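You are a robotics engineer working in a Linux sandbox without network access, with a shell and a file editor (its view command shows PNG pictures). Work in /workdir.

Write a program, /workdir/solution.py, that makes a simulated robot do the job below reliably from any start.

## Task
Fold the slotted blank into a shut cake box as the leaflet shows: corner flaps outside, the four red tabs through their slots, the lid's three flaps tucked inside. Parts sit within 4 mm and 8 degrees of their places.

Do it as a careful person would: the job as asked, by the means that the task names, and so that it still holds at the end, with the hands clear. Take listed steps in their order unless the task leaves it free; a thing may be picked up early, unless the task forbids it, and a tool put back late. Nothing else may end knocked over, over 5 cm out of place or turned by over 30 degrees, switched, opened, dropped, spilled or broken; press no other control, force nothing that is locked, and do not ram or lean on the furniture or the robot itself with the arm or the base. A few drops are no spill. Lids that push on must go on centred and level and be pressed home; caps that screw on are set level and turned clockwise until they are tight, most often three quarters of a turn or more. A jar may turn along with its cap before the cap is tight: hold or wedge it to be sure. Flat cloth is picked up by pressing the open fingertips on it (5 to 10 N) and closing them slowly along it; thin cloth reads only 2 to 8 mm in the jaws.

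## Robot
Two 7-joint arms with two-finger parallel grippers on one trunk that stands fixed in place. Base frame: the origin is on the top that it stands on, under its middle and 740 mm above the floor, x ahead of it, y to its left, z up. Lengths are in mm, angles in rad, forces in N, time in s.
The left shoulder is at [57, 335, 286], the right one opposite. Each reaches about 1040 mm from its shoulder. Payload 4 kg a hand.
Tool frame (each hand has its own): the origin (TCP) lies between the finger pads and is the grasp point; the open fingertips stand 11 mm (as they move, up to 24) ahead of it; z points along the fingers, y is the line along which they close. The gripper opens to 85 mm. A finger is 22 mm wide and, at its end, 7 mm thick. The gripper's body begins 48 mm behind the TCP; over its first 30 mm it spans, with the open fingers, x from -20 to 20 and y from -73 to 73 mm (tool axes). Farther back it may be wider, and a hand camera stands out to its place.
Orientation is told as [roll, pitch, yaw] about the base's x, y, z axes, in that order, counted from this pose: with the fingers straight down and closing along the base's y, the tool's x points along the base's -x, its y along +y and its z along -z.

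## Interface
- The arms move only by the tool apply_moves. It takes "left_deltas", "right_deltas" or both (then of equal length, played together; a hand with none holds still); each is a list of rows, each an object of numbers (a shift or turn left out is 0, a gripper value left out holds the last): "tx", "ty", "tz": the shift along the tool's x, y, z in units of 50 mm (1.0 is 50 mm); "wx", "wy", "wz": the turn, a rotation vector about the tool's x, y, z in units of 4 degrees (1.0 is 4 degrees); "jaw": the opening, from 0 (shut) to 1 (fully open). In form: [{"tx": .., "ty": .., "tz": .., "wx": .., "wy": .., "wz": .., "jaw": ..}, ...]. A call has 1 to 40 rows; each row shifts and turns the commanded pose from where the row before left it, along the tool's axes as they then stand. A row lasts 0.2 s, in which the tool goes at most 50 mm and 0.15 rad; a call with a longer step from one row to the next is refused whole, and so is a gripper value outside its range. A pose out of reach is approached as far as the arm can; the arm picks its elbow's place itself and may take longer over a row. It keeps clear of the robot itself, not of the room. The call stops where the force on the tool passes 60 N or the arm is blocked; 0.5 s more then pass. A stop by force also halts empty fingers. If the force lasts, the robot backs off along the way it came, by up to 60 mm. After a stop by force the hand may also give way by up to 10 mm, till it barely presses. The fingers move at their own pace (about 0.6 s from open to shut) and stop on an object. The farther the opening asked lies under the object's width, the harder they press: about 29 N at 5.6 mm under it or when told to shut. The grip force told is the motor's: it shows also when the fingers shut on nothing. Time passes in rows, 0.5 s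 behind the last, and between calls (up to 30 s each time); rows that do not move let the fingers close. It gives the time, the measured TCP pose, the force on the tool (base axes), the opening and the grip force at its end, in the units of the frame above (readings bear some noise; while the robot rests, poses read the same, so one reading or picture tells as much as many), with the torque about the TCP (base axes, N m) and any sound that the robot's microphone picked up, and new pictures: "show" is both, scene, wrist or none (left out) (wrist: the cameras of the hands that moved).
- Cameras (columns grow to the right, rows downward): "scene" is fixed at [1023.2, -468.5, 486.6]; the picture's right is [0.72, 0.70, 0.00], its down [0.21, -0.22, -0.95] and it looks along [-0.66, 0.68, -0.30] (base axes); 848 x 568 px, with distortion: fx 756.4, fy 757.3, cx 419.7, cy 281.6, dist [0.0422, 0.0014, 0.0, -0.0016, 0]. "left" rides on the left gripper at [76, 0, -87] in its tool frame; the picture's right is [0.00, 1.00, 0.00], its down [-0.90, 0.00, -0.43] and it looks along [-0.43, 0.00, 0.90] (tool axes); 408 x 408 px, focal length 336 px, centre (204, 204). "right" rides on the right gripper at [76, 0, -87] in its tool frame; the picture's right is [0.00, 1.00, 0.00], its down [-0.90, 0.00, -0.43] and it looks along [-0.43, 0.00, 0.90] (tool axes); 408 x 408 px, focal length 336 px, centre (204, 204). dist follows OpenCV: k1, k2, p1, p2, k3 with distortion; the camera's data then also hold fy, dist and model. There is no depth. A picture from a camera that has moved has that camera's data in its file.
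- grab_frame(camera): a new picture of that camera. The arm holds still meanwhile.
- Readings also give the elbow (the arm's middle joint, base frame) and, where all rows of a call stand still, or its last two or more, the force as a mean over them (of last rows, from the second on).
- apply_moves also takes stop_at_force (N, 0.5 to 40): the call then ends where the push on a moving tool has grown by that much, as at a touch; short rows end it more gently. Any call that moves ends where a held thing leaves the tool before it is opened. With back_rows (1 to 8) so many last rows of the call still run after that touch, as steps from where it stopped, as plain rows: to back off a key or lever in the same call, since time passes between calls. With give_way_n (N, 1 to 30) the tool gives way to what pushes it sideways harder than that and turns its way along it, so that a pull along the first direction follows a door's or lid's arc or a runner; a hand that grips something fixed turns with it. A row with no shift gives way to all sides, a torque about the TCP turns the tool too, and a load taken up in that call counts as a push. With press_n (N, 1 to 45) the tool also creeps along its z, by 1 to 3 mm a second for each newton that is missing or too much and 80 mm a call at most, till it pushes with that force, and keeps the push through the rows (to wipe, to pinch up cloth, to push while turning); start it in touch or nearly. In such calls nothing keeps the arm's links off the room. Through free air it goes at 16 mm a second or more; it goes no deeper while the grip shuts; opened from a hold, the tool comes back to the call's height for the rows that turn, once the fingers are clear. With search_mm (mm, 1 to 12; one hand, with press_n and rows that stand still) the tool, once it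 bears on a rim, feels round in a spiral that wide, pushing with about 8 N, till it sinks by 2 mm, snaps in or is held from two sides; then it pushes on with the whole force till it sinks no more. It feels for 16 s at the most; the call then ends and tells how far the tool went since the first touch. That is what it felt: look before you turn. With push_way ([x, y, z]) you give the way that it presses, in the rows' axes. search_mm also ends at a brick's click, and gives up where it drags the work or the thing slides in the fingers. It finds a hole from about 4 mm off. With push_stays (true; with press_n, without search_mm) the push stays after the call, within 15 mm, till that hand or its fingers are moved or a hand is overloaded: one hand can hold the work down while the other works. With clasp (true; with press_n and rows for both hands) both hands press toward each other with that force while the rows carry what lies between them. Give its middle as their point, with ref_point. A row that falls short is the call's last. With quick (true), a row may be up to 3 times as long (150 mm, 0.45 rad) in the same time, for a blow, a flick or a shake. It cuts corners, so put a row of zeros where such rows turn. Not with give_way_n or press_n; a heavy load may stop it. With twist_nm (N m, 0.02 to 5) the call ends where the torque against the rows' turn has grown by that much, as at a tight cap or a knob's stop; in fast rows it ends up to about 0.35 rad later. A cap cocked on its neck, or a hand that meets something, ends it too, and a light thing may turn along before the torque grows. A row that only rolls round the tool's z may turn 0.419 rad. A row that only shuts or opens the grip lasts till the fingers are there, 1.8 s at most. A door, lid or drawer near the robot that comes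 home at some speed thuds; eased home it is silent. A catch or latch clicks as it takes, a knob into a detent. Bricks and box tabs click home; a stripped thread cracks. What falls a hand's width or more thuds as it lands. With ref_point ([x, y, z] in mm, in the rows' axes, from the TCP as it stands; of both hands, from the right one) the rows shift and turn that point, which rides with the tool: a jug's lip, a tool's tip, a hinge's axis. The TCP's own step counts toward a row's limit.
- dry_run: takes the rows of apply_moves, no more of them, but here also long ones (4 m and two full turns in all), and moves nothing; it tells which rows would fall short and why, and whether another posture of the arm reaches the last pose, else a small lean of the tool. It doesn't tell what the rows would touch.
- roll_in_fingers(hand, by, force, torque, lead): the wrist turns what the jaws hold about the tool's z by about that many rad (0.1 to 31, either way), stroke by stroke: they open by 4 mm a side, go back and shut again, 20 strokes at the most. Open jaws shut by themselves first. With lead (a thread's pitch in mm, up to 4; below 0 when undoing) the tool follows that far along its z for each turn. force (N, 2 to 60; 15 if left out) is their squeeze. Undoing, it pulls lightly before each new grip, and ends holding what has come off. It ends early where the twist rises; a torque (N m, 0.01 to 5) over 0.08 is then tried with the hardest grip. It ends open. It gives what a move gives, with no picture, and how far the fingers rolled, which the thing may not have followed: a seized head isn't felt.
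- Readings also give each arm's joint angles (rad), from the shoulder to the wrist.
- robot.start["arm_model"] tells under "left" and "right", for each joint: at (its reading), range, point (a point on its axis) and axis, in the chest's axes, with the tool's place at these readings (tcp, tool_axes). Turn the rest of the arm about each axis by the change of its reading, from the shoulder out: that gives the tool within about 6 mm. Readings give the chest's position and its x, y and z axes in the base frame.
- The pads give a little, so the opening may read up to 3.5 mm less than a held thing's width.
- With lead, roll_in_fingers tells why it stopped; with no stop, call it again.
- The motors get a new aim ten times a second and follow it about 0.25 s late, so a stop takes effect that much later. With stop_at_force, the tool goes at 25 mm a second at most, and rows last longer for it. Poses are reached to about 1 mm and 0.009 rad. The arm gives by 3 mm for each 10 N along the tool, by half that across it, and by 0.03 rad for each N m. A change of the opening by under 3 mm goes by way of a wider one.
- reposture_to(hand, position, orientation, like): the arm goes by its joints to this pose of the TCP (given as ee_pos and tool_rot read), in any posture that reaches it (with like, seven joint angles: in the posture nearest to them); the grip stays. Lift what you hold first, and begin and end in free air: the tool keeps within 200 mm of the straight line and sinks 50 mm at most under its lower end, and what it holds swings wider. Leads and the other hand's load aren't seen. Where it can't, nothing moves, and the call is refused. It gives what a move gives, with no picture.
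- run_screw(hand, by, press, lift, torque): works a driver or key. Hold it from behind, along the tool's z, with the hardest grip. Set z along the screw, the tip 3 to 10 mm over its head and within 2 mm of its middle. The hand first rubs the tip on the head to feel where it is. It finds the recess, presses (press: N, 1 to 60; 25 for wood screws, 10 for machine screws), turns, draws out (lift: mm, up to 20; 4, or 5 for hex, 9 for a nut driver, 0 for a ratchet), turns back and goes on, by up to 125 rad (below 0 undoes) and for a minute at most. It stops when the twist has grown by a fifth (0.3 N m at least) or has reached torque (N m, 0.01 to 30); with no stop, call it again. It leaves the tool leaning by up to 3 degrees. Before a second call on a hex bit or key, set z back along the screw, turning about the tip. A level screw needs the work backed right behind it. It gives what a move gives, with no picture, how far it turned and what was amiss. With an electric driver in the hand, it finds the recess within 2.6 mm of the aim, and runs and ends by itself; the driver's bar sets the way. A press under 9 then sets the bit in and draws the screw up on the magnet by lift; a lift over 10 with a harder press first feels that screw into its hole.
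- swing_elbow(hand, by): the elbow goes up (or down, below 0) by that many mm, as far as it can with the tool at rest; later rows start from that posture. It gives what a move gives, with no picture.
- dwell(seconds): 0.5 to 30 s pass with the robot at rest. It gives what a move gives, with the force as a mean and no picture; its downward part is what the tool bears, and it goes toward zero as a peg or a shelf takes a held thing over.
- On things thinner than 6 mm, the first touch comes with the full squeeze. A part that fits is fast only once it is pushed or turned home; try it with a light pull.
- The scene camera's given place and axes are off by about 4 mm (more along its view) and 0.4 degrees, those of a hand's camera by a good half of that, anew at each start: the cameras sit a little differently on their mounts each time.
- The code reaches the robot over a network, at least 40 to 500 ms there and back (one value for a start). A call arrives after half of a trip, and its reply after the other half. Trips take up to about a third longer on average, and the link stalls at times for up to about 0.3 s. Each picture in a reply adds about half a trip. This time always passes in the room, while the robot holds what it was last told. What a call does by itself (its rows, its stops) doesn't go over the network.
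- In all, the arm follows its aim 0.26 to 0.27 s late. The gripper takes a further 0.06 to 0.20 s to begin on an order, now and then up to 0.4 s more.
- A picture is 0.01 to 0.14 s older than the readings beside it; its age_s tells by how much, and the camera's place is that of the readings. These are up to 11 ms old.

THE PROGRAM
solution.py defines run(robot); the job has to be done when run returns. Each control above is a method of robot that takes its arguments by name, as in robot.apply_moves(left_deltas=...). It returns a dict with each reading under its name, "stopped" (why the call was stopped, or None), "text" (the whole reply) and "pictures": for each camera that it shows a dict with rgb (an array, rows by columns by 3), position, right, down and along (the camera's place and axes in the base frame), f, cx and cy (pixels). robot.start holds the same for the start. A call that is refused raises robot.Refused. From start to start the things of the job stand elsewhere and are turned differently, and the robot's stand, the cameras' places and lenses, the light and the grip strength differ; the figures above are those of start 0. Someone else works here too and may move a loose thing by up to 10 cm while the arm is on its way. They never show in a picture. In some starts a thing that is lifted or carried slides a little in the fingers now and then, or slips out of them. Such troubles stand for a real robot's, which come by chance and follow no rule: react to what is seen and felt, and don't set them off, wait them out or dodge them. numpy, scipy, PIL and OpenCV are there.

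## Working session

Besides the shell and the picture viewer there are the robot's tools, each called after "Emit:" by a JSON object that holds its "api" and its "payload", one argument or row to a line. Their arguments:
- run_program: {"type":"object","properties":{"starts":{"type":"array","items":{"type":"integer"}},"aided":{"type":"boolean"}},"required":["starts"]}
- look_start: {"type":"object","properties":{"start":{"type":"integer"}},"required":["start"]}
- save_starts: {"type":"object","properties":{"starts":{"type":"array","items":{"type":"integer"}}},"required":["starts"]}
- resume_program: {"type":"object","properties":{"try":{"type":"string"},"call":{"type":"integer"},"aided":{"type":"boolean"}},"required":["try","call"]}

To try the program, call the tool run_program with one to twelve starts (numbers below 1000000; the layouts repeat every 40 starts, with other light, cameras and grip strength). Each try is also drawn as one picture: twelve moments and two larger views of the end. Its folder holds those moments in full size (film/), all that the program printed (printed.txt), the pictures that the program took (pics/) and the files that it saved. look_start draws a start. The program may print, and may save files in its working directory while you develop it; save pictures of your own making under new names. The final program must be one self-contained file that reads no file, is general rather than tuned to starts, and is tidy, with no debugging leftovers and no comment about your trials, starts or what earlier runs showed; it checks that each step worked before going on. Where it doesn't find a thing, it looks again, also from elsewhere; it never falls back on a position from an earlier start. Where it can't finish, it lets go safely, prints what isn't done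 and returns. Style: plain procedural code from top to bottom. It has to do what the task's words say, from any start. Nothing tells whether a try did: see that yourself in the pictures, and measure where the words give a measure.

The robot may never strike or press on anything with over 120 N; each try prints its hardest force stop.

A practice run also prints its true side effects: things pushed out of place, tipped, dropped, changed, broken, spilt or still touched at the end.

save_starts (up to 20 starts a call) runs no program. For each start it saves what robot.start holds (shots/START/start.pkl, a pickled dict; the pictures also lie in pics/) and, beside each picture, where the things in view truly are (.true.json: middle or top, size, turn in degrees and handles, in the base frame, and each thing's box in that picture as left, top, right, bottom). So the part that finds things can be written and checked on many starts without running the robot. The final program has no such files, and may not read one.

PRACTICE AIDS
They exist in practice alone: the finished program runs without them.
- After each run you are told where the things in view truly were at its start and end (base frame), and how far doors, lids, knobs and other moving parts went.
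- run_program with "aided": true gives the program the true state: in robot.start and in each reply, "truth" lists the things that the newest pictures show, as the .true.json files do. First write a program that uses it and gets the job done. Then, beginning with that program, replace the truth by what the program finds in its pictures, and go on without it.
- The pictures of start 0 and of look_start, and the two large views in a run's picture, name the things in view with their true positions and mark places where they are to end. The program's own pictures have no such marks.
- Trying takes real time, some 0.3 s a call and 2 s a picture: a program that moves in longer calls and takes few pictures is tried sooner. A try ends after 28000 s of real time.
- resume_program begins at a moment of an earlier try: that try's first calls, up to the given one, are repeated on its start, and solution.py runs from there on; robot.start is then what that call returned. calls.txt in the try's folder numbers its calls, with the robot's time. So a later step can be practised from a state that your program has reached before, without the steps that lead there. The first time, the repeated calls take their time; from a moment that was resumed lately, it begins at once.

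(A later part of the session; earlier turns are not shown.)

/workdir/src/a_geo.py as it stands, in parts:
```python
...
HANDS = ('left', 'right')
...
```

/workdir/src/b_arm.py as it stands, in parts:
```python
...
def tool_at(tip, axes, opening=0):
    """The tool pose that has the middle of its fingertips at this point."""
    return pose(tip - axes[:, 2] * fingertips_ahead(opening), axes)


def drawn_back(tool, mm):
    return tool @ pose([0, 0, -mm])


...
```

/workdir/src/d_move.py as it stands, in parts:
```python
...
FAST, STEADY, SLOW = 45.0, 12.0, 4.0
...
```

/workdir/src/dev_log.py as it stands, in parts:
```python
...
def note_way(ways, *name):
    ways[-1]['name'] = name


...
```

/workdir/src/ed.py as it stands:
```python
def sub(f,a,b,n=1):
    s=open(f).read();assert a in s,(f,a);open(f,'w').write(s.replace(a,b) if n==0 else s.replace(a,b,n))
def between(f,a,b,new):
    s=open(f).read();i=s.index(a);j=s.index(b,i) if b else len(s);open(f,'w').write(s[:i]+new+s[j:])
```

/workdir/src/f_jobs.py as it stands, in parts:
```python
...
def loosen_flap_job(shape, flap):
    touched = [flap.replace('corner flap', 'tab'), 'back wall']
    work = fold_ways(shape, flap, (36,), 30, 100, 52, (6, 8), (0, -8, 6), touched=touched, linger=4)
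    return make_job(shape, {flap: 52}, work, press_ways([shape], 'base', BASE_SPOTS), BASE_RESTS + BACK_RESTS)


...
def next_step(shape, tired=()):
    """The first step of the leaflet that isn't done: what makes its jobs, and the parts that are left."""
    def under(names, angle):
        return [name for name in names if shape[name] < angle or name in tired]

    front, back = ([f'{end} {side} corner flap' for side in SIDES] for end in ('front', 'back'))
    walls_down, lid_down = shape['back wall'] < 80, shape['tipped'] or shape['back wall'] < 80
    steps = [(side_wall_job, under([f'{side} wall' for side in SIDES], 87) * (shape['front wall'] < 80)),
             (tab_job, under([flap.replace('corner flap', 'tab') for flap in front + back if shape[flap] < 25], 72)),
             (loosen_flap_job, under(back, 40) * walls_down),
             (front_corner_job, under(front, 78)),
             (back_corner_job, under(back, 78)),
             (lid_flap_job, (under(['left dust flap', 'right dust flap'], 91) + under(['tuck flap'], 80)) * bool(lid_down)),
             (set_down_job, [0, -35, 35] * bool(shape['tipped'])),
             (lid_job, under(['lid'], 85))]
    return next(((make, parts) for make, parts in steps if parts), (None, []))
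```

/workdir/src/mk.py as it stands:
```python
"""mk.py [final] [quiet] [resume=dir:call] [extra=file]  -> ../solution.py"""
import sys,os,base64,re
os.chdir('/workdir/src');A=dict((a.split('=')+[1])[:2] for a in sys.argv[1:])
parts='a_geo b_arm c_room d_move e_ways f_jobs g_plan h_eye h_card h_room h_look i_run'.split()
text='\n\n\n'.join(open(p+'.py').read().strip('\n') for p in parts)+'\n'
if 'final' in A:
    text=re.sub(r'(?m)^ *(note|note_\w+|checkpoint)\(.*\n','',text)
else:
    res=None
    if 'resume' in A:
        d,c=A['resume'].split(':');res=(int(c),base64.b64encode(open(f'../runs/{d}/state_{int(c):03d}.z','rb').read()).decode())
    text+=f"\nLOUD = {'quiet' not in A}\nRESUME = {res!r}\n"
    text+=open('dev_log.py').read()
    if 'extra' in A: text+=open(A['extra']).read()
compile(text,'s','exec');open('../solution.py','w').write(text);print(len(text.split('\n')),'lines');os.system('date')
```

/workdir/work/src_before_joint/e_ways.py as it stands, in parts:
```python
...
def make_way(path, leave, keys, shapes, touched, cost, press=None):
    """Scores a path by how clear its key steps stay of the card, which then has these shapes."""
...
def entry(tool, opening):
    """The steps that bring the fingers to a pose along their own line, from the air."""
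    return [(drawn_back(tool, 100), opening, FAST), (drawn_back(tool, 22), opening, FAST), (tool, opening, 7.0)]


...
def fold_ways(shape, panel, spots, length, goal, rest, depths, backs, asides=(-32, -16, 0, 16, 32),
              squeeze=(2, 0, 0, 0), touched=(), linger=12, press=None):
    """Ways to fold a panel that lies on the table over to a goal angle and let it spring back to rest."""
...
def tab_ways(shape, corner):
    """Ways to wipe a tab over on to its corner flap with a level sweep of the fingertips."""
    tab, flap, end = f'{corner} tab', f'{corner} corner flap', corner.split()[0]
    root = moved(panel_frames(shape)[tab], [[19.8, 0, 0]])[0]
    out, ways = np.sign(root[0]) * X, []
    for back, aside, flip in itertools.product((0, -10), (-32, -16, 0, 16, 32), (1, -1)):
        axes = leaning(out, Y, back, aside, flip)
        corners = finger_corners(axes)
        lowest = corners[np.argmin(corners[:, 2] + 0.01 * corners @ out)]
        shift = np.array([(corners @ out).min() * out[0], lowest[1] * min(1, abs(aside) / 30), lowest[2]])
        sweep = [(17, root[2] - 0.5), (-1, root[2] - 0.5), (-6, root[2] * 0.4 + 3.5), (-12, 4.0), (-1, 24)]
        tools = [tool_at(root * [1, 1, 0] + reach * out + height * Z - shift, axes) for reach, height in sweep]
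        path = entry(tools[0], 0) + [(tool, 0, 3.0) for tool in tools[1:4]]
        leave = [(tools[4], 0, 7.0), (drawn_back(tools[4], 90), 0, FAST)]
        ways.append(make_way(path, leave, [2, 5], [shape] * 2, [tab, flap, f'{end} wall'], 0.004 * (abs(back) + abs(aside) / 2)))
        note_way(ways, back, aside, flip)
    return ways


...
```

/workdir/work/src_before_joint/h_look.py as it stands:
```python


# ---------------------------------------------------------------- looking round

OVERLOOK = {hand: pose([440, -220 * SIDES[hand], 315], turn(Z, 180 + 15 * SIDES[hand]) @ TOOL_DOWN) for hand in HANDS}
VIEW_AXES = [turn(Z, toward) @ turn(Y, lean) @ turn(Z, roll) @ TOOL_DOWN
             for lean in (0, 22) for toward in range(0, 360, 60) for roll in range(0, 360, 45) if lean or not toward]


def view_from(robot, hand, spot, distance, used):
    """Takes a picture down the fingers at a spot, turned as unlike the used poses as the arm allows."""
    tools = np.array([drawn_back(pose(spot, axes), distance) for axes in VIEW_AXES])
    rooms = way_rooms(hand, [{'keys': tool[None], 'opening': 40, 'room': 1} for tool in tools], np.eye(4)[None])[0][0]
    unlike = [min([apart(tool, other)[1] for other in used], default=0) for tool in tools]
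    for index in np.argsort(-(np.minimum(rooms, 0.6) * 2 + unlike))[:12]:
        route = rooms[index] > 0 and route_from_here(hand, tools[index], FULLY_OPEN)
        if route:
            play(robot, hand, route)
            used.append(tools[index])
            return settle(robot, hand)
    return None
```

```bash
cd /workdir/runs; for s in 0 9; do echo == $s; grep -v "see \|leg \|route" 036_start$s/log.txt | cut -c1-170 | sed -n '/loosen/,$p' | head -60; done
```

```text
== 0
 90  358 loosen_flap_job back right corner flap left 1.50
 95  372   way right base [-32. -38.  -2.] [ 0.  0. -1.] F [ 1. -5. 21.]
 98  380         step 0 [111.8  95.9   0.5] blcf7 blt86 brcf7 brt86 bw-0 [ 3.  0. -1.]
 99  381         step 3 [111.7  95.9   1. ] blcf7 blt86 brcf8 brt86 bw-0 [3. 1. 1.]
100  383         step 6 [109.2  95.1   9.9] blcf7 blt86 brcf25 brt84 bw-0 [ 2.  1. -0.]
101  385         step 9 [104.2  94.5  16.7] blcf7 blt86 brcf42 brt69 bw-0 [2. 1. 2.]
102  386         step 12 [96.1 94.7 20.1] blcf7 blt86 brcf63 brt67 bw-0 [-0. -1.  1.]
103  388         step 15 [87.3 94.8 22.4] blcf7 blt86 brcf80 brt67 bw-0 [ 1. -0. -1.]
104  389         step 18 [80.3 94.4 23.4] blcf7 blt86 brcf95 brt67 bw-0 [ 0.  1. -0.]
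105  390         step 21 [80.5 94.5 23.4] blcf7 blt86 brcf95 brt67 bw-0 [1. 1. 1.]
106  391         step 24 [80.5 94.5 23.4] blcf7 blt86 brcf95 brt67 bw-0 [0. 1. 0.]
106  391   way left 36 0 0 1 F [-0.  1. -0.]
107  392         step 0 [96.  95.1 20.3] blcf7 blt86 brcf62 brt67 bw-0 [ 1. -1. -0.]
108  393         step 3 [109.9  94.7  14.2] blcf7 blt86 brcf51 brt67 bw-0 [ 0. -1.  0.]
109  395         step 6 [110.1  94.2 115.8] blcf7 blt86 brcf51 brt67 bw-0 [ 0. -1.  1.]
110  396       scan left left wall 14 -> 129 gain 131 of 147
113  404       scan right left wall 129 -> 30 gain 43879 of 44430
119  426 STATE [190. 114. 341.] t0 fw12 bw0 l0 tf16 lw14 ldf15 flcf11 flt13 blcf8 blt91 rw14 rdf14 frcf11 frt13 brcf50 brt72 real 419
119  426  TRUE [190. 114. -19.  -0.] fw12 bw0 l-0 tf16 lw14 ldf14 flcf10 flt16 blcf7 blt86 rw14 rdf14 frcf10 frt16 brcf51 brt67
119  426 loosen_flap_job back left corner flap right 1.28
125  438   way left base [ 28. -42.   2.] [-0.4 -0.4 -0.8] F [ 1.  2. 23.]
129  451         step 0 [-111.4   97.6    6.1] blcf8 blt99 brcf51 brt67 bw0 [-3.  2.  0.]
130  452         step 3 [-111.5   98.2    5.3] blcf6 blt107 brcf51 brt67 bw0 [-3.  0.  0.]
131  454         step 6 [-110.3   98.5   11.6] blcf19 blt94 brcf51 brt67 bw-0 [-4. -1.  0.]
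132  456         step 9 [-106.2   98.5   19.5] blcf36 blt86 brcf51 brt67 bw-0 [-4.  0.  0.]
133  457         step 12 [-97.6  99.6  23.9] blcf61 blt86 brcf51 brt67 bw0 [-1. -0.  1.]
134  458         step 15 [-89.2 100.7  25.6] blcf79 blt86 brcf51 brt67 bw0 [0. 0. 1.]
135  460         step 18 [-80.3 100.5  25.4] blcf96 blt86 brcf51 brt67 bw0 [-0. -0. -1.]
136  461         step 21 [-80.6 100.5  25.5] blcf96 blt86 brcf51 brt67 bw0 [-1. -0. -0.]
137  462         step 24 [-80.6 100.5  25.5] blcf96 blt86 brcf51 brt67 bw0 [-1.  0.  0.]
137  462   way right 36 -8 -32 1 F [-1.  0.  1.]
138  463         step 0 [-97.5  99.8  23. ] blcf62 blt86 brcf51 brt67 bw0 [-0. -0. -0.]
139  464         step 3 [-110.9   99.7   16.7] blcf51 blt86 brcf51 brt67 bw0 [ 0. -1. -0.]
140  466         step 6 [-97.6  46.6 101.4] blcf51 blt86 brcf51 brt67 bw0 [ 0.  0. -0.]
151  498 STATE [190. 113. 340.] t0 fw12 bw0 l0 tf17 lw14 ldf15 flcf11 flt16 blcf53 blt92 rw15 rdf15 frcf11 frt16 brcf51 brt69 real 499
151  498  TRUE [190. 114. -20.   0.] fw12 bw0 l-0 tf16 lw14 ldf14 flcf10 flt16 blcf51 blt86 rw14 rdf14 frcf10 frt16 brcf51 brt67
151  498 end t0 fw12 bw0 l0 tf17 lw14 ldf15 flcf11 flt16 blcf53 blt92 rw15 rdf15 frcf11 frt16 brcf51 brt69
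== 9
 92  422 loosen_flap_job back left corner flap right 1.22
 98  438   way left base [-32. -38.  -2.] [ 0.  0. -1.] F [ 2. -2. 21.]
102  448         step 0 [-111.2   96.3    1.5] blcf8 blt86 brcf7 brt91 bw-0 [ 3. -1. -0.]
103  450         step 3 [-111.3   96.3    1.5] blcf8 blt86 brcf7 brt91 bw-0 [ 2. -2. -0.]
104  453         step 6 [-109.6   95.9    7.9] blcf21 blt86 brcf7 brt91 bw-0 [ 4. -2.  2.]
105  455         step 9 [-105.5   95.8   15.5] blcf38 blt71 brcf7 brt91 bw-0 [ 3. -0.  1.]
106  457         step 12 [-96.6  96.3  19.4] blcf61 blt68 brcf7 brt91 bw-0 [ 0.  0. -0.]
107  459         step 15 [-88.   96.4  21.5] blcf78 blt68 brcf7 brt91 bw-0 [ 2. -0.  0.]
108  461         step 18 [-80.8  96.6  21.3] blcf94 blt68 brcf7 brt91 bw-0 [ 1. -0.  0.]
109  462         step 21 [-80.9  96.6  21.4] blcf94 blt68 brcf7 brt91 bw-0 [ 0.  0. -0.]
110  464         step 24 [-80.9  96.6  21.4] blcf94 blt68 brcf7 brt91 bw-0 [ 0. -0.  0.]
110  464   way right 36 6 0 1 F [-1. -0.  0.]
111  466         step 0 [-95.9  95.8  18.9] blcf61 blt68 brcf7 brt91 bw-0 [ 0. -1.  0.]
112  468         step 3 [-110.2   95.5   11.8] blcf52 blt68 brcf7 brt91 bw-0 [-0. -1. -1.]
113  470         step 6 [-121.    95.6  112.1] blcf52 blt68 brcf7 brt91 bw-0 [-1.  0.  0.]
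117  480       scan left right wall 13 -> 117 gain 201 of 236
120  489       scan scene right wall 117 -> 12 gain 5339 of 5728
129  533 STATE [187. -61. 171.] t0 fw12 bw0 l0 tf18 lw14 ldf14 flcf10 flt14 blcf52 blt79 rw14 rdf13 frcf11 frt18 brcf8 brt93 real 485
129  533  TRUE [187. -61. 171.  -0.] fw12 bw-0 l-0 tf16 lw14 ldf14 flcf10 flt16 blcf52 blt68 rw14 rdf14 frcf10 frt16 brcf7 brt91
129  533 loosen_flap_job back right corner flap left 1.08
133  544   way right base [-26.  -6.   4.] [ 0.4 -0.4 -0.8] F [-2.  2. 21.]
138  558         step 0 [112.   96.2   2.5] blcf52 blt68 brcf7 brt91 bw0 [-2.  1.  1.]
139  560         step 3 [112.   96.1   2.6] blcf52 blt68 brcf7 brt91 bw0 [-3. -1.  0.]
140  562         step 6 [109.6  96.3  11.1] blcf52 blt68 brcf24 brt91 bw0 [-4. -0.  0.]
141  564         step 9 [105.   96.4  18.6] blcf52 blt68 brcf42 brt91 bw0 [-2.  1.  0.]
142  566         step 12 [96.2 96.5 22.9] blcf52 blt68 brcf64 brt91 bw0 [-1. -1. -0.]
143  568         step 15 [87.9 96.4 24.7] blcf52 blt68 brcf82 brt91 bw0 [-1.  0.  0.]
144  570         step 18 [79.1 96.7 24.7] blcf52 blt68 brcf99 brt91 bw0 [-0.  0.  0.]
145  572         step 21 [79.3 96.6 24.8] blcf52 blt68 brcf98 brt91 bw0 [-0.  0. -1.]
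146  573         step 24 [79.3 96.6 24.8] blcf52 blt68 brcf98 brt91 bw0 [ 0. -0.  0.]
146  573   way left 36 -8 0 1 F [-1.  0. -1.]
147  575         step 0 [96.3 96.2 22.6] blcf52 blt68 brcf65 brt91 bw0 [-0. -0.  0.]
148  577         step 3 [109.7  96.2  17. ] blcf52 blt68 brcf55 brt91 bw0 [ 0.  0. -1.]
149  579         step 6 [ 95.7  96.2 116.3] blcf52 blt68 brcf55 brt91 bw0 [-1. -0.  1.]
150  581       scan left left wall 14 -> 126 gain 174 of 191
153  591       scan right left wall 126 -> 15 gain 37635 of 37753
155  596 STATE [187. -61. 171.] t0 fw12 bw0 l0 tf18 lw14 ldf15 flcf10 flt21 blcf52 blt78 rw14 rdf13 frcf10 frt17 brcf54 brt91 real 552
155  596  TRUE [186. -60. 171.  -0.] fw12 bw0 l-0 tf16 lw14 ldf14 flcf10 flt16 blcf52 blt68 rw14 rdf14 frcf10 frt16 brcf55 brt91
155  596 end t0 fw12 bw0 l0 tf18 lw14 ldf15 flcf10 flt21 blcf52 blt78 rw14 rdf13 frcf10 frt17 brcf54 brt91
```

```bash
cd /workdir/src; cat h_look.py h_card.py
```

```text
# ---------------------------------------------------------------- looking for the blank, and at it

VIEW_AXES = [turn(Z, toward) @ turn(Y, lean) @ turn(Z, roll) @ TOOL_DOWN
             for lean in (0, 22) for toward in range(0, 360, 60) for roll in range(0, 360, 45) if lean or not toward]
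SURVEY_SPOTS = ((230, 150), (60, 190), (420, 130))
FACE_SPOTS = np.argwhere(FACES[:, 2, 8::44, 8::44])


def place_match(view, place, shifts):
    """How much of the card's visible surface fits a view, with the blank shifted from a place by each of some shifts."""
    frames, eye = frames_at(place, BOX['shape'])[FACE_SPOTS[:, 0]], camera_pose(view)[:3, 3]
    spots = np.pad(CANVAS_LOW + (8 + 44 * FACE_SPOTS[:, :0:-1]) / CANVAS_SCALE, ((0, 0), (0, 1)))
    points = moved(frames, spots[:, None])[:, 0]
    pixels, depths = project(view, points)
    looks, nearest = cast(view, pixels, frames_at(place, BOX['shape']))
    shown = (nearest > depths - 4) & (looks > 0) & (depths > 60)
    weights = np.abs((unit(points - eye) * frames[:, :3, 2]).sum(1))[shown]
    scores = likeness(view, project(view, points[shown] + shifts[:, None])[0], 0.15)
    return (2 * picked(scores, looks[None, shown]) - scores[..., :PRINTED].sum(-1)) @ weights


def likely_places(views, near, reach, step, yaws, count):
    """The places on a grid that fit the views best, each turned well away from the others."""
    shifts = np.array(list(itertools.product(*[np.arange(-reach, reach + 1, step)] * 2, [0])), 'f4')
    scores = np.array([sum(place_match(view, [*near[:2], yaw], shifts) for view in views) for yaw in yaws])
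    places = []
    for _ in range(count):
        yaw, shift = np.unravel_index(np.argmax(scores), scores.shape)
        places.append(np.array([*near[:2] + shifts[shift, :2], yaws[yaw]]))
        scores[np.abs(wrap(yaws - yaws[yaw])) < 30] = -np.inf
    return places


def tannest_spot(views):
    spots = GRID[:, :, 0]
    tan = sum(sample(view['looks'], project(view, spots)[0])[..., TAN] for view in views).clip(0, 1) * (ROOM['table'][..., 0] > 0)
    return spots[np.unravel_index(np.argmax(ndimage.gaussian_filter(tan, 8)), tan.shape)]


def find_blank(views, guesses):
    """Searches the views for the blank, in the shapes and near the places guessed. Returns whether it was found."""
    errors, covariance, found = np.concatenate([LENS[camera]['error'] for camera in CAMERAS]), DOUBT['covariance'].copy(), []
    covariance[:3], covariance[:, :3] = 0, 0
    covariance[:3, :3] = np.diag(FIRST_DOUBT[:3] ** 2)
    for near, shape in guesses:
        BOX['shape'] = dict(shape)
        for place in likely_places(views, near, 156, 13, np.arange(0.0, 360, 8), 3):
            BOX['shape'], DOUBT['covariance'] = dict(shape), covariance
            BOX['place'] = likely_places(views, place, 20, 4, place[2] + np.arange(-8, 9, 2), 1)[0]
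            believe(np.r_[belief()[:FIRST_CAMERA], errors])
            start, score = (BOX['place'], dict(shape)), 0
            for view in views:
                DOUBT['covariance'], fitting = fit_edges(view, belief(), (14, 7, 3), DOUBT['unseen'])
                score += fitting.sum() - 0.4 * (~fitting).sum()
            note('      candidate', BOX['place'].round(), shape['tipped'], round(score))
            found.append((score, *start))
            believe(np.r_[belief()[:FIRST_CAMERA], errors])
    score, BOX['place'], BOX['shape'] = max(found, key=lambda candidate: candidate[0])
    DOUBT['covariance'] = covariance
    return score > 40 and sum(observe(view, True) for view in views) > len(views) / 2


def scene_view(robot):
    return develop(take_view(robot.grab_frame(camera='scene')['pictures']['scene'], 'scene'))


def hand_view(robot, hand):
    return develop(take_view(settle(robot, hand), hand))


def view_poses(hand, spot, distance):
    """The tool poses that an arm can take to look down its fingers at a spot, and the room that it has there."""
    tools = np.array([drawn_back(pose(spot, axes), distance) for axes in VIEW_AXES])
    rooms = tool_rooms(hand, tools, hand)
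    if BOX['place'] is not None:
        dots = moved(on_table(BOX['place']), card_dots(BOX['shape'])[::3])
        rooms = np.minimum(rooms, (gap_to_dots(tools, FULLY_OPEN, dots) - 20) / 20)
    return tools[rooms > 0.2], rooms[rooms > 0.2].clip(0, 0.7)


def unlike(tools, used):
    return np.array([min([apart(tool, other)[1] for other in used], default=0) for tool in tools])


def view_from(robot, hand, spot, distance, used):
    """A view of a spot, turned as unlike the used poses as the arm allows; None if it is out of reach."""
    tools, rooms = view_poses(hand, spot, distance)
    for tool in tools[np.argsort(-2 * rooms - unlike(tools, used).clip(0, 2))[:3]]:
        if try_travel(robot, hand, tool, FULLY_OPEN):
            used.append(tool)
            return hand_view(robot, hand)
    return None


def look_round(robot, spots, distance):
    """Views of some spots by whichever hands can get there, and the scene camera's with both hands parked."""
    views = []
    for hand in HANDS:
        used = [ARM[hand]['parking']]
        views += [hand_view(robot, hand)] + [view_from(robot, hand, spot, distance, used) for spot in spots[hand]]
        park(robot, hand)
    return [scene_view(robot)] + [view for view in views if view]


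def survey(robot, views, guesses):
    """Looks round the table, finds the blank and maps the room."""
    hands = [ARM[hand]['measured'][:3, 3] for hand in HANDS]
    for shift in (0, 60, -50):
        park_both(robot)
        fresh = look_round(robot, {hand: [np.array([x + shift, -SIDES[hand] * (y + shift), 0]) for x, y in SURVEY_SPOTS]
                                   for hand in HANDS}, 335)
        views, fresh = views + fresh, [develop(view) for view in fresh]
        best = sorted(fresh, key=lambda view: -(view['camera'] == 'scene') - view['looks'][..., TAN].mean())[:4]
        found = find_blank(best, guesses + [(tannest_spot(fresh), BOX['shape'])])
        map_room(views, fresh * found, hands)
        if found:
            return park_both(robot)
    raise RuntimeError('the blank was not found')


def calibrate(robot, hand):
    """Looks at the blank from several sides, which tells how the hand's camera sits on its mount."""
    used = LENS[hand].setdefault('sides', [])
    for distance in (260, 140, 260, 140)[len(used):]:
        view = view_from(robot, hand, moved(on_table(BOX['place']), [[0, 30, 0]])[0], distance, used)
        if view and not observe(view, False):
            raise RuntimeError('the blank is not where it was')
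    park(robot, hand)


def aim(robot, hand):
    """Finds the blank anew from just above it."""
    place = BOX['place']
    doubt(2)
    if not observe(hand_view(robot, hand), False) or np.abs(BOX['place'] - place).max() > 10:
        raise RuntimeError('the blank is not where it was')


def inspect(robot, hand):
    doubt(1.5)
    observe(hand_view(robot, hand), True)


def look_closer(robot, crease, used):
    """Takes the view that promises to tell most about a crease. Returns whether it suits the belief."""
    index, best = 3 + CREASES.index(crease), (np.inf, None, None)
    spot = moved(frames_at(BOX['place'], BOX['shape'])[index - 2], [MIDDLES[index - 2]])[0]
    if crease == 'back wall' and lid_lies_flat(BOX['shape']):
        spot, index = np.array([*BOX['place'][:2], 60]), 3 + CREASES.index('front wall')
    for hand in HANDS:
        tools, rooms = view_poses(hand, spot, 130)
        for tool, room, novel in list(zip(tools, rooms, unlike(tools, used)))[::len(tools) // 20 + 1]:
            view = {'camera': hand, 'pose': tool @ CAMERA_MOUNT, 'f': 336, 'centre': 204, 'open': np.ones((330, 408), 'f4')}
            jacobian, weights = visible_edges(view)[3:]
            variance = np.linalg.inv(np.diag(1 / FIRST_DOUBT ** 2 / 9) + jacobian.T * weights @ jacobian)[index, index]
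            best = min(best, (np.log(variance) - min(novel, 1.2) - room, hand, tool), key=lambda choice: choice[0])
    _, hand, tool = best
    used += [tool] * bool(hand)
    if not hand or not try_travel(robot, hand, tool, FULLY_OPEN):
        return True
    doubt(0.5)
    suits = observe(hand_view(robot, hand), True)
    park(robot, hand)
    return suits


def take_stock(robot, guesses):
    """With the hands parked, finds the blank again and looks at every crease that is still in doubt."""
    doubt(1)
    guesses, view = [(BOX['place'], BOX['shape'])] + guesses, scene_view(robot)
    if not observe(view, True):
        if not find_blank([view] + [hand_view(robot, hand) for hand in HANDS], guesses):
            BOX['place'], BOX['shape'] = guesses[0]
            survey(robot, [], guesses)
    used, misfits = [], 0
    while DOUBT['unseen'] and len(used) < 6:
        crease = min(DOUBT['unseen'], key=CREASES.index)
        for _ in range(2):
            if crease in DOUBT['unseen']:
                misfits += not look_closer(robot, crease, used)
        DOUBT['unseen'].pop(crease, None)
        if misfits > 1:
            return survey(robot, [], guesses)
    DOUBT['unseen'].clear()


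# ---------------------------------------------------------------- seeing the card

NAMES = list(PANELS)
CREASES = NAMES[1:]
HALF_THICK = 0.8
CANVAS_LOW, CANVAS_SIZE, CANVAS_SCALE = np.array([-75, -65]), np.array([780, 760]), 4
MIDDLES = np.array([DOTS[name].mean(0) for name in NAMES], 'f4')


def paint(name):
    """A panel's looks on its inner face, on its outer face and on its cut edge."""
    faces = np.zeros((3, *CANVAS_SIZE[::-1]), 'u1')
    outline = np.array(PANELS[name][4])
    holes = [[(y, 8.7), (y + 7.7, 8.7), (y + 7.7, 30.3), (y, 30.3)] for y in (-32.9, 25.2) if name in ('left wall', 'right wall')]
    holes += [[(9 * np.cos(a), 66.2 - 7 * np.sin(a)) for a in np.linspace(0, np.pi, 9)]] * (name == 'front wall')
    for face, look in zip(faces, (TAN, {'base': TAN, 'lid': PRINTED, 'back wall': PRINTED}.get(name, GREEN), CUT)):
        for polygon, value in [(outline, look)] + [(hole, NOTHING) for hole in holes]:
            cv2.fillPoly(face, [np.rint((np.array(polygon) - CANVAS_LOW) * CANVAS_SCALE).astype('i4')], value)
    if name.endswith('tab'):
        faces[:2, ndimage.binary_erosion(faces[2], iterations=CANVAS_SCALE) & np.roll(faces[2] > 0, 11, 0)] = RED
    return faces


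def rim(name):
    """Points on a panel's outline, the outline's direction there, and the number of each point's side."""
    corners, rows = np.pad(np.array(PANELS[name][4], float), ((0, 0), (0, 1))), []
    for side, (a, b) in enumerate(zip(corners, np.roll(corners, -1, 0))):
        count = int(np.linalg.norm(b - a) / 4) + 1
        rows += [(*(a + (b - a) * share), *unit(b - a), side) for share in (np.arange(count) + 0.5) / count]
    return np.array(rows)


def rides_on(name, crease):
    return name == crease or name != 'base' and rides_on(PANELS[name][0], crease)


FACES = np.array([paint(name) for name in NAMES])
RIM = np.vstack([np.pad(rim(name), ((0, 0), (0, 1)), constant_values=index) for index, name in enumerate(NAMES)])
RIM_PANEL = RIM[:, 7].astype(int)
RIM_SIDE = 10 * RIM_PANEL + RIM[:, 6].astype(int)
RIDES = np.array([[rides_on(name, crease) for crease in CREASES] for name in NAMES], int)


def frames_at(place, shape):
    return on_table(place) @ np.array(list(panel_frames(shape).values()))


def cast(view, pixels, frames, panels=np.arange(len(NAMES))):
    """What these pixels should show of some panels, and how far ahead of the camera it lies."""
    local = (np.linalg.inv(frames[panels]) @ camera_pose(view)).astype('f4')
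    rays = np.pad((pixels.reshape(-1, 2) - view['centre']) / view['f'], ((0, 0), (0, 1)), constant_values=1).astype('f4')
    looks, depths = np.zeros(len(rays), 'u1'), np.full(len(rays), np.inf, 'f4')
    for panel, camera in zip(panels, local):
        eye, ways = camera[:3, 3], rays @ camera[:3, :3].T
        outer = int(eye[2] < 0)
        near, far = ((HALF_THICK * sign * (1 - 2 * outer) - eye[2]) / (ways[:, 2] + 1e-9) for sign in (1, -1))
        closest = ways @ (MIDDLES[panel] - eye) / (ways ** 2).sum(1)
        for face, depth in ((outer, near), (2, np.minimum(np.maximum(closest, near), far))):
            spots = (eye[:2] + depth[:, None] * ways[:, :2] - CANVAS_LOW) * CANVAS_SCALE + 0.5
            hits = np.flatnonzero((depth > 0) & (depth < depths) & (spots > 0).all(1) & (spots < CANVAS_SIZE).all(1))
            shown = FACES[panel, face, spots[hits, 1].astype(int), spots[hits, 0].astype(int)]
            hits = hits[shown > 0]
            looks[hits], depths[hits] = shown[shown > 0], depth[hits]
    return looks.reshape(pixels.shape[:-1]), depths.reshape(pixels.shape[:-1])


def likeness(view, pixels, plain=1.0):
    """How well some pixels fit each look. Those that show neither card, table nor floor fit no card by so much."""
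    looks = sample(view['looks'], pixels)
    if plain < 1:
        looks[..., NOTHING] = np.maximum(sample(view['table'], pixels) + sample(view['floor'], pixels),
                                         plain * looks[..., NOTHING] * sample(view['open'], pixels))
    either = looks[..., TAN, None] + looks[..., GREEN, None]
    return np.concatenate([looks, either, np.maximum(either, plain)], -1)


def picked(scores, looks):
    return np.take_along_axis(scores, looks[..., None].astype(int), -1)[..., 0]


def lid_lies_flat(shape):
    return shape['tipped'] == shape['back wall']


def with_crease(shape, crease, angle):
    """A shape with one crease turned. While the lid lies on the table, the back crease tips the tray."""
    return {**shape, crease: angle, **({'tipped': angle} if crease == 'back wall' and lid_lies_flat(shape) else {})}


def riders(crease):
    """The way in which each panel goes round with a crease: 1, 0 or -1."""
    return RIDES[:, CREASES.index(crease)] - 1 * (crease == 'back wall' and lid_lies_flat(BOX['shape']))


def on_the_table(crease):
    shape = BOX['shape']
    return lid_lies_flat(shape) and (crease == 'lid' or crease == 'back wall' and shape['tipped'] in (0, 90))


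# What is believed, as one vector with a covariance: the place, the creases, and each camera's error.
FIRST_CAMERA = 3 + len(CREASES)
FIRST_DOUBT = np.r_[8, 8, 4, [1.5] * len(CREASES), [4, 4, 7, 0.4, 0.4, 0.4], [2.5, 2.5, 2.5, 0.25, 0.25, 0.25] * 2]
DRIFT = np.r_[0.2, 0.2, 0.1, [0.4] * len(CREASES), [0.1, 0.1, 0.1, 0.01, 0.01, 0.01] * 3]
DOUBT = {'covariance': np.diag(FIRST_DOUBT ** 2), 'unseen': {}}
ANGLES = np.arange(0.0, 130, 3)


def belief():
    return np.r_[BOX['place'], [BOX['shape'][name] for name in CREASES], *[LENS[camera]['error'] for camera in CAMERAS]]


def believe(vector):
    BOX['place'] = vector[:3].copy()
    for crease, angle in zip(CREASES, vector[3:FIRST_CAMERA].tolist()):
        if not on_the_table(crease):
            BOX['shape'] = with_crease(BOX['shape'], crease, angle)
    for camera, error in zip(CAMERAS, vector[FIRST_CAMERA:].reshape(-1, 6)):
        LENS[camera]['error'] = error.copy()


def doubt(mm=0.0, creases=()):
    """Widens the doubt about the place, and marks creases as having to be seen anew."""
    extra = np.r_[mm, mm, mm / 2, [8 if name in creases else min(mm, 2) for name in CREASES], [0] * 18]
    DOUBT['covariance'] = DOUBT['covariance'] + np.diag(extra ** 2)
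    DOUBT['unseen'].update({name: np.zeros(len(ANGLES)) for name in CREASES if name in creases})


def too_small(view):
    return [name for name in CREASES if name.endswith('tab') and view['camera'] == 'scene']


def visible_edges(view, skipped=()):
    """Points on the card's edges that a view should show: their pixels and normals, the looks expected across
    them, how the belief moves them, and their weights."""
    frames, camera = frames_at(BOX['place'], BOX['shape']), camera_pose(view)
    points = moved(frames[RIM_PANEL], RIM[:, None, :3])[:, 0]
    pixels, depths = project(view, points)
    along = project(view, moved(frames[RIM_PANEL], RIM[:, None, :3] + RIM[:, None, 3:6])[:, 0])[0] - pixels
    normals = unit(along[:, ::-1] * [1, -1])
    shown = (depths > 40) & (sample(view['open'], pixels[:, None] + np.array([[-5], [0], [5]]) * normals[:, None]).min(1) > 0.5)
    shown &= np.linalg.norm(along, axis=1) * depths / view['f'] > 0.2
    shown &= ~np.any([riders(name)[RIM_PANEL] for name in (*skipped, *too_small(view))], 0)
    shown[shown] = cast(view, pixels[shown], frames)[1] > depths[shown] - 5
    expected = np.zeros((len(points), 15), 'u1')
    expected[shown] = cast(view, pixels[shown, None] + np.linspace(-3.5, 3.5, 15)[:, None] * normals[shown, None], frames)[0]
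    shown &= (expected[:, :, None] != expected[:, None]).mean((1, 2)) > 0.25
    points, pixels, depths, normals, expected = (array[shown] for array in (points, pixels, depths, normals, expected))
    local = (points - camera[:3, 3]) @ camera[:3, :3]
    pull = np.c_[normals, -(normals * local[:, :2]).sum(1) / depths] * (view['f'] / depths)[:, None]
    push, jacobian = pull @ camera[:3, :3].T, np.zeros((len(points), len(FIRST_DOUBT)))
    jacobian[:, :3] = np.c_[push[:, :2], np.radians(np.cross(points - [*BOX['place'][:2], 0], push)[:, 2])]
    for index, (crease, frame) in enumerate(zip(CREASES, frames[1:]), 3):
        turning = np.cross(points - frame[:3, 3], push) @ np.cross(frame[:3, 1], frame[:3, 2])
        jacobian[:, index] = np.radians(turning) * riders(crease)[RIM_PANEL[shown]] * (not on_the_table(crease))
    first = FIRST_CAMERA + 6 * CAMERAS.index(view['camera'])
    jacobian[:, first:first + 6] = np.c_[-pull, np.radians(np.cross(pull, local))]
    sharing = np.bincount(RIM_SIDE[shown])[RIM_SIDE[shown]]
    return pixels, normals, expected, jacobian, 1 / (0.5 ** 2 + sharing * (0.3 ** 2 + (0.35 * view['f'] / depths) ** 2))


def match_profiles(view, pixels, normals, expected, reach):
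    """Slides the looks expected across some edges along their normals. Colours tell which edge it is; as
    they bleed into shadows, the contrast then tells just where it lies. Returns offsets, and which were found."""
    steps = np.arange(-2 * reach - 6, 2 * reach + 7) / 2
    lines = pixels[:, None] + np.arange(-2 * reach - 13, 2 * reach + 14)[:, None] / 2 * normals[:, None]
    scores = likeness(view, lines)
    match = np.mean([picked(scores[:, k:k + len(steps)], expected[:, k, None]) for k in range(15)], 0)
    rough = np.argmax(match - 0.12 * np.abs(steps) / reach, 1)
    colours = np.lib.stride_tricks.sliding_window_view(sample(view['rgb'], lines), 15, 1)
    parts = (expected[..., None] == np.arange(CUT + 1)).astype('f4')
    parts = (parts - parts.mean(1, keepdims=True)) / np.sqrt(parts.sum(1, keepdims=True) + 0.5)
    contrast = np.sqrt(((colours @ parts[:, None]) ** 2).sum((2, 3)))
    near = (np.abs(steps - steps[rough, None]) <= 3) & (match > match.max(1, keepdims=True) - 0.35)
    best = np.argmax(contrast * near, 1).clip(1, len(steps) - 2)
    before, peak, after = contrast[np.arange(len(best))[:, None], best[:, None] + [-1, 0, 1]].T
    offsets = steps[best] + 0.25 * ((after - before) / np.maximum(2 * peak - before - after, 1e-3)).clip(-2, 2)
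    return offsets, (match.max(1) > 0.72) & (peak >= np.maximum(before, after)) & (peak > 8) & (np.abs(offsets) < reach)


def fit_edges(view, prior, reaches, skipped=()):
    """Moves the belief to suit a view's edges. Returns the new covariance, and which edge points then fit."""
    trust = np.linalg.inv(DOUBT['covariance'])
    for reach in reaches:
        *profiles, jacobian, weights = visible_edges(view, skipped)
        offsets, found = match_profiles(view, *profiles, reach)
        change, start = np.zeros(len(prior)), belief()
        for scale in np.geomspace(reach, 1 + reach / 8, 6):
            firm = weights * found / (1 + ((offsets - jacobian @ change) / scale) ** 2) ** 2
            sureness = trust + jacobian.T * firm @ jacobian
            change = np.linalg.solve(sureness, jacobian.T @ (firm * offsets) + trust @ (prior - start))
        believe(start + change)
    return np.linalg.inv(sureness), found & (np.abs(offsets - jacobian @ change) < 1.8)


def pixels_round(view, points, most):
    """A grid over the part of a view that some points take up, and the area that each grid point stands for."""
    pixels, depths = project(view, points)
    size = np.array(view['open'].shape[::-1]) - 1
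    low, high = (pixels.min(0) - 3).clip(0, size), (pixels.max(0) + 3).clip(0, size)
    step = max(1.0, np.sqrt(np.prod(high - low) / most))
    grid = np.moveaxis(np.mgrid[low[0]:high[0]:step, low[1]:high[1]:step], 0, -1).reshape(-1, 2)
    return grid[:len(grid) * (depths.min() > 20)], step ** 2


def scan_crease(view, crease):
    """For each angle of a crease, how many of a view's pixels would show what they do."""
    moving = np.flatnonzero(riders(crease))
    sweep = [frames_at(BOX['place'], with_crease(BOX['shape'], crease, angle)) for angle in ANGLES]
    reached = np.vstack([moved(frames[panel], DOTS[NAMES[panel]][::2]) for frames in sweep[::4] for panel in moving])
    pixels, area = pixels_round(view, reached, 3000)
    scores = likeness(view, pixels, 0.4 * (view['camera'] in HANDS))
    others, behind = cast(view, pixels, sweep[0], np.flatnonzero(riders(crease) == 0))
    drawn = [cast(view, pixels, frames, moving) for frames in sweep]
    return area * np.array([picked(scores, np.where(depths < behind, looks, others)).sum() for looks, depths in drawn])


def scan_creases(view):
    """Turns each crease to the angle that the pictures speak for. Returns those that were turned."""
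    turned = []
    for crease in CREASES:
        if crease == 'lid' and on_the_table(crease) or crease in too_small(view):
            continue
        scores, off = scan_crease(view, crease), np.abs(ANGLES - BOX['shape'][crease])
        if crease in DOUBT['unseen']:
            scores = DOUBT['unseen'][crease] = DOUBT['unseen'][crease] + scores
        slack = 4 + 250 / DOTS[crease][:, 1].max()
        needed = 30 + 0.05 * np.ptp(scores) if crease in DOUBT['unseen'] else 80 + 0.25 * np.ptp(scores)
        if scores.max() - scores[off <= slack].max() > needed:
            best = ANGLES[np.argmax(scores - 0.002 * np.ptp(scores) * off)]
            if crease == 'back wall' and lid_lies_flat(BOX['shape']):
                best = 0 if best < 10 else 90 if best > 80 else best
            note('      scan', view['camera'], crease, '%.0f -> %.0f' % (BOX['shape'][crease], best), 'gain %.0f of %.0f' % (scores.max() - scores[off <= slack].max(), np.ptp(scores)))
            BOX['shape'] = with_crease(BOX['shape'], crease, float(best))
            doubt(0, [crease])
            DOUBT['unseen'][crease] = scores
            turned.append(crease)
    return turned


def crease_is_plain(crease):
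    """Whether the pictures rule out every far angle of a crease and pin its edges down."""
    scores, length = DOUBT['unseen'][crease], DOTS[crease][:, 1].max()
    off, index = np.abs(ANGLES - BOX['shape'][crease]), 3 + CREASES.index(crease)
    spread = np.sqrt(DOUBT['covariance'][index, index]) * (not on_the_table(crease))
    return scores[off < 5].max() - scores[off > 12 + 300 / length].max() > 30 and spread < 0.6 + 50 / length


def agreement(view):
    """How many pixels in the card's outline show what they should, and how many something else for sure."""
    pixels, area = pixels_round(view, moved(on_table(BOX['place']), card_dots(BOX['shape'])[::3]), 6000)
    looks, scores = cast(view, pixels, frames_at(BOX['place'], BOX['shape']))[0], likeness(view, pixels, 0)
    agree = picked(scores, looks)[looks > 0].sum()
    return area * agree, area * (scores[looks > 0, :PRINTED].sum() - agree)


def observe(view, scan):
    """Takes a view into the belief, unless it gainsays it. Returns whether it did."""
    prior, before = belief(), (dict(BOX['shape']), dict(DOUBT['unseen']))
    DOUBT['covariance'] = DOUBT['covariance'] + np.diag(DRIFT ** 2)
    fit_edges(view, prior, (18, 8), DOUBT['unseen'])
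    for crease in scan_creases(view) if scan else ():
        prior[3 + CREASES.index(crease)] = BOX['shape'][crease]
    covariance, fitting = fit_edges(view, prior, (10, 5, 3))
    agree, clash = agreement(view)
    note_fit(view, fitting, agree, clash)
    if clash > 0.1 * agree + 150 or fitting.sum() < 0.4 * len(fitting) - 12:
        believe(prior)
        BOX['shape'], DOUBT['unseen'] = before
        return False
    DOUBT['covariance'] = covariance
    DOUBT['unseen'] = {crease: scores for crease, scores in DOUBT['unseen'].items() if not crease_is_plain(crease)}
    return True
```

```bash
cd /workdir/runs; for s in 0 9 33; do echo == $s; grep -v "see \|leg \|route\|step " 036_start$s/log.txt | cut -c1-170 | sed -n '1,/loosen/p' | head -30; done
```

```text
== 0
  0    0 room 3 views, origin in table frame [-152.  -88.    0.] yaw -89
  0    0 posture left 0 False [325. 260. 320.] [-0.4  0.  -0.9] 2.3
  0    0 posture right 0 False [ 325. -260.  320.] [-0.4  0.  -0.9] 1.3
 20  111       candidate [117. 182. 341.] 0 814
 20  111       candidate [125. 329. 162.] 0 -177
 20  111       candidate [109. 200.  -7.] 0 -184
 20  111 room 12 views, origin in table frame [-168.  -72.    0.] yaw -90
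 20  111 posture left 0 False [325. 260. 320.] [-0.4  0.  -0.9] 2.3
 20  111 posture right 0 False [ 325. -260.  320.] [-0.4  0.  -0.9] 2.3
 20  111 STATE [117. 182. 341.] t0 fw12 bw0 l0 tf15 lw14 ldf14 flcf11 flt16 blcf10 blt16 rw14 rdf13 frcf10 frt16 brcf10 brt16 real 133
 20  111  TRUE [117. 182. -19.  -0.] fw12 bw-0 l-0 tf16 lw14 ldf14 flcf10 flt16 blcf10 blt16 rw14 rdf14 frcf10 frt16 brcf10 brt16
 41  230 tab_job back right tab right 0.68
 49  247   way left base [-28. -34.   2.] [ 0.4  0.4 -0.8] F [-0. -3. 24.]
 54  260   way right -10 -32 -1 F [ 2. -0. -0.]
 64  285 STATE [117. 182. 341.] t0 fw12 bw0 l0 tf16 lw15 ldf15 flcf11 flt14 blcf10 blt16 rw15 rdf14 frcf12 frt15 brcf8 brt84 real 267
 64  285  TRUE [117. 182. -19.  -0.] fw12 bw-0 l-0 tf16 lw14 ldf14 flcf10 flt16 blcf10 blt16 rw14 rdf14 frcf10 frt16 brcf6 brt86
 64  285 carry right drag [117. 182. 341.] -> [192. 107. 341.]
 69  300   way right base [  0. -35.  -2.] [ 0.  0. -1.] F [ 1. -6. 21.]
 73  315 STATE [190. 112. 341.] t0 fw12 bw0 l0 tf16 lw15 ldf15 flcf12 flt14 blcf11 blt16 rw15 rdf14 frcf12 frt15 brcf8 brt84 real 298
 73  315  TRUE [190. 112. -19.  -0.] fw12 bw-0 l0 tf16 lw14 ldf14 flcf10 flt16 blcf10 blt16 rw14 rdf14 frcf10 frt16 brcf6 brt86
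 73  315 tab_job back left tab right 1.30
 78  327   way left base [28. -4.  2.] [-0.4 -0.4 -0.8] F [-0.  2. 21.]
 82  339   way right -10 -16 1 F [ 0. -0.  1.]
 84  342       scan right right dust flap 15 -> 117 gain 111 of 111
 90  358       scan scene right dust flap 117 -> 12 gain 1728 of 1755
 90  358 STATE [189. 112. 341.] t0 fw12 bw0 l0 tf17 lw14 ldf14 flcf10 flt16 blcf7 blt86 rw15 rdf15 frcf11 frt15 brcf8 brt83 real 346
 90  358  TRUE [190. 112. -19.  -0.] fw12 bw0 l-0 tf16 lw14 ldf14 flcf10 flt16 blcf7 blt86 rw14 rdf14 frcf10 frt16 brcf6 brt86
 90  358 loosen_flap_job back right corner flap left 1.50
== 9
  0    0 room 3 views, origin in table frame [-192. -136.    0.] yaw 45
  0    0 posture left -35 True [325. 260. 320.] [-0.1  0.4 -0.9] 0.8
  0    0 posture right 0 False [ 325. -260.  320.] [-0.4  0.  -0.9] 2.3
 22  130       candidate [ 185. -228.  171.] 0 630
 22  130       candidate [ 148. -362.  339.] 0 -201
 22  130       candidate [ 179. -231.  149.] 0 -258
 22  130 room 12 views, origin in table frame [-200. -160.    0.] yaw 46
 22  130 posture left -25 True [265. 260. 320.] [-0.1  0.4 -0.9] 0.8
 22  130 posture right 0 False [ 325. -260.  320.] [-0.4  0.  -0.9] 2.3
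 23  163 STATE [ 184. -228.  171.] t0 fw12 bw0 l0 tf16 lw14 ldf14 flcf9 flt16 blcf9 blt16 rw14 rdf14 frcf9 frt16 brcf10 brt16 real 150
 23  163  TRUE [ 184. -228.  171.   -0.] fw12 bw-0 l-0 tf16 lw14 ldf14 flcf10 flt16 blcf10 blt16 rw14 rdf14 frcf10 frt16 brcf10
 42  250 tab_job back left tab right 0.94
 49  270   way left base [ 27. -33.   0.] [-0.2  0.2 -1. ] F [ 3. -5. 18.]
 53  284   way right -10 -32 1 F [-1. -1.  1.]
 61  310 STATE [ 185. -229.  171.] t0 fw12 bw0 l0 tf16 lw14 ldf13 flcf10 flt16 blcf5 blt90 rw14 rdf14 frcf10 frt17 brcf12 brt16 real 273
 61  310  TRUE [ 185. -229.  171.   -0.] fw12 bw-0 l-0 tf16 lw14 ldf14 flcf10 flt16 blcf7 blt87 rw14 rdf14 frcf10 frt16 brcf10 brt16
 61  310 carry left drag [ 185. -229.  171.] -> [185. -54. 171.]
 66  329   way left base [  0. -35.  -2.] [ 0.  0. -1.] F [ 3. -4. 20.]
 72  353 STATE [187. -60. 171.] t0 fw12 bw0 l0 tf16 lw14 ldf14 flcf9 flt16 blcf5 blt90 rw14 rdf13 frcf11 frt17 brcf10 brt17 real 317
 72  353  TRUE [187. -60. 171.  -0.] fw12 bw-0 l0 tf16 lw14 ldf14 flcf10 flt16 blcf7 blt86 rw14 rdf14 frcf10 frt16 brcf10 brt16
 72  353 tab_job back right tab left 1.08
 77  370   way right base [-28.  -4.   2.] [ 0.4 -0.4 -0.8] F [ 1.  2. 21.]
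 81  384   way left -10 0 1 F [ 0.  0. -0.]
 83  387       scan left left wall 14 -> 120 gain 182 of 198
 86  397       scan right left wall 120 -> 15 gain 17112 of 20872
 92  422 STATE [187. -61. 171.] t0 fw12 bw0 l0 tf16 lw14 ldf14 flcf9 flt16 blcf5 blt95 rw14 rdf14 frcf10 frt18 brcf8 brt93 real 380
 92  422  TRUE [187. -60. 171.  -0.] fw12 bw0 l-0 tf16 lw14 ldf14 flcf10 flt16 blcf7 blt86 rw14 rdf14 frcf10 frt16 brcf7 brt91
 92  422 loosen_flap_job back left corner flap right 1.22
== 33
  0    0 room 3 views, origin in table frame [ 120. -360.    0.] yaw 92
  0    0 posture left 0 False [325. 260. 320.] [-0.4  0.  -0.9] 0.8
  0    0 posture right 0 False [ 325. -260.  320.] [-0.4  0.  -0.9] 1.8
 22  108       candidate [198. -57. 163.] 0 621
 22  108       candidate [ 168. -193.  353.] 0 -225
 22  108       candidate [ 145. -181.  329.] 0 -270
 22  108 room 12 views, origin in table frame [ 104. -360.    0.] yaw 90
 22  108 posture left 0 False [325. 260. 320.] [-0.4  0.  -0.9] 2.3
 22  108 posture right 0 False [ 325. -260.  320.] [-0.4  0.  -0.9] 2.3
 22  108 STATE [198. -57. 163.] t0 fw12 bw0 l0 tf16 lw13 ldf14 flcf10 flt16 blcf10 blt16 rw14 rdf15 frcf10 frt16 brcf11 brt16 real 131
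 22  108  TRUE [198. -57. 163.  -0.] fw12 bw-0 l-0 tf16 lw14 ldf14 flcf10 flt16 blcf10 blt16 rw14 rdf14 frcf10 frt16 brcf10 brt16
 42  222 tab_job back left tab right 1.01
 48  234   way left base [-32. -38.  -2.] [ 0.  0. -1.] F [ 5. -1. 21.]
 53  250   way right 0 0 -1 F [-1. -1.  1.]
 59  266       scan left right wall 14 -> 120 gain 201 of 214
 61  271       scan scene right wall 120 -> 15 gain 3738 of 4087
 65  288 STATE [197. -54. 159.] t0 fw12 bw0 l0 tf17 lw14 ldf15 flcf9 flt15 blcf7 blt78 rw15 rdf15 frcf11 frt16 brcf11 brt17 real 264
 65  288  TRUE [198. -54. 159.  -0.] fw12 bw-0 l0 tf16 lw14 ldf14 flcf10 flt16 blcf7 blt76 rw14 rdf14 frcf10 frt16 brcf10 brt16
 65  288 tab_job back right tab left 0.81
 71  302   way right base [-28. -42.   2.] [ 0.4 -0.4 -0.8] F [-2.  2. 20.]
 76  318   way left -10 16 1 F [-1.  0.  1.]
 78  322       scan left left wall 13 -> 126 gain 130 of 156
 82  335       scan right left wall 126 -> 42 gain 35623 of 39000
 94  370       scan left left wall 34 -> 15 gain 4983 of 94961
 95  375 STATE [197. -54. 159.] t0 fw12 bw0 l0 tf18 lw13 ldf14 flcf10 flt16 blcf7 blt81 rw15 rdf14 frcf11 frt17 brcf8 brt92 real 344
 95  375  TRUE [197. -54. 159.  -0.] fw12 bw-0 l0 tf16 lw14 ldf14 flcf10 flt16 blcf7 blt76 rw14 rdf14 frcf10 frt16 brcf7 brt88
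 95  375 loosen_flap_job back left corner flap right 0.98
```

```bash
cd /workdir/src; cat ed.py; python - <<'E'
from ed import *
sub('f_jobs.py',"fold_ways(shape, flap, (36,), 30, 100, 52,","fold_ways(shape, flap, (43,), 30, 100, 52,")
sub('f_jobs.py',"if shape[flap] < 25], 72))","if shape[flap] < 25], 68))")
between('e_ways.py',"        sweep = [(17,","        note_way(ways, back, aside, flip)","""        sweep = [(reach, root[2] + rise) for reach, rise in ((17, -0.5), (10, -0.5), (6, 1.5), (0, 3.5), (-6, 2.5))]
        tools = [tool_at(root * [1, 1, 0] + reach * out + height * Z - shift, axes) for reach, height in sweep + [(-12, 4), (-1, 24)]]
        path = entry(tools[0], 0) + [(tool, 0, 3.0) for tool in tools[1:-1]]
        leave = [(tools[-1], 0, 7.0), (drawn_back(tools[-1], 90), 0, FAST)]
        ways.append(make_way(path, leave, [2, 7], [shape] * 2, [tab, flap, f'{end} wall'], 0.004 * (abs(back) + abs(aside) / 2)))
""")
sub('h_card.py',"else 80 + 0.25 * np.ptp(scores)","else 80 + 270 * (view['camera'] in HANDS) + 0.25 * np.ptp(scores)")
E
sed -n '/^def tab_ways/,/^def wrap/p' e_ways.py; python mk.py
```

```text
def sub(f,a,b,n=1):
    s=open(f).read();assert a in s,(f,a);open(f,'w').write(s.replace(a,b) if n==0 else s.replace(a,b,n))
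def between(f,a,b,new):
    s=open(f).read();i=s.index(a);j=s.index(b,i) if b else len(s);open(f,'w').write(s[:i]+new+s[j:])
def tab_ways(shape, corner):
    """Ways to wipe a tab over on to its corner flap with a level sweep of the fingertips."""
    tab, flap, end = f'{corner} tab', f'{corner} corner flap', corner.split()[0]
    root = moved(panel_frames(shape)[tab], [[19.8, 0, 0]])[0]
    out, ways = np.sign(root[0]) * X, []
    for back, aside, flip in itertools.product((0, -10), (-32, -16, 0, 16, 32), (1, -1)):
        axes = leaning(out, Y, back, aside, flip)
        corners = finger_corners(axes)
        lowest = corners[np.argmin(corners[:, 2] + 0.01 * corners @ out)]
        shift = np.array([(corners @ out).min() * out[0], lowest[1] * min(1, abs(aside) / 30), lowest[2]])
        sweep = [(reach, root[2] + rise) for reach, rise in ((17, -0.5), (10, -0.5), (6, 1.5), (0, 3.5), (-6, 2.5))]
        tools = [tool_at(root * [1, 1, 0] + reach * out + height * Z - shift, axes) for reach, height in sweep + [(-12, 4), (-1, 24)]]
        path = entry(tools[0], 0) + [(tool, 0, 3.0) for tool in tools[1:-1]]
        leave = [(tools[-1], 0, 7.0), (drawn_back(tools[-1], 90), 0, FAST)]
        ways.append(make_way(path, leave, [2, 7], [shape] * 2, [tab, flap, f'{end} wall'], 0.004 * (abs(back) + abs(aside) / 2)))
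        note_way(ways, back, aside, flip)
    return ways


def wrap_ways(shape, side):
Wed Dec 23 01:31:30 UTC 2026
2162 lines
```

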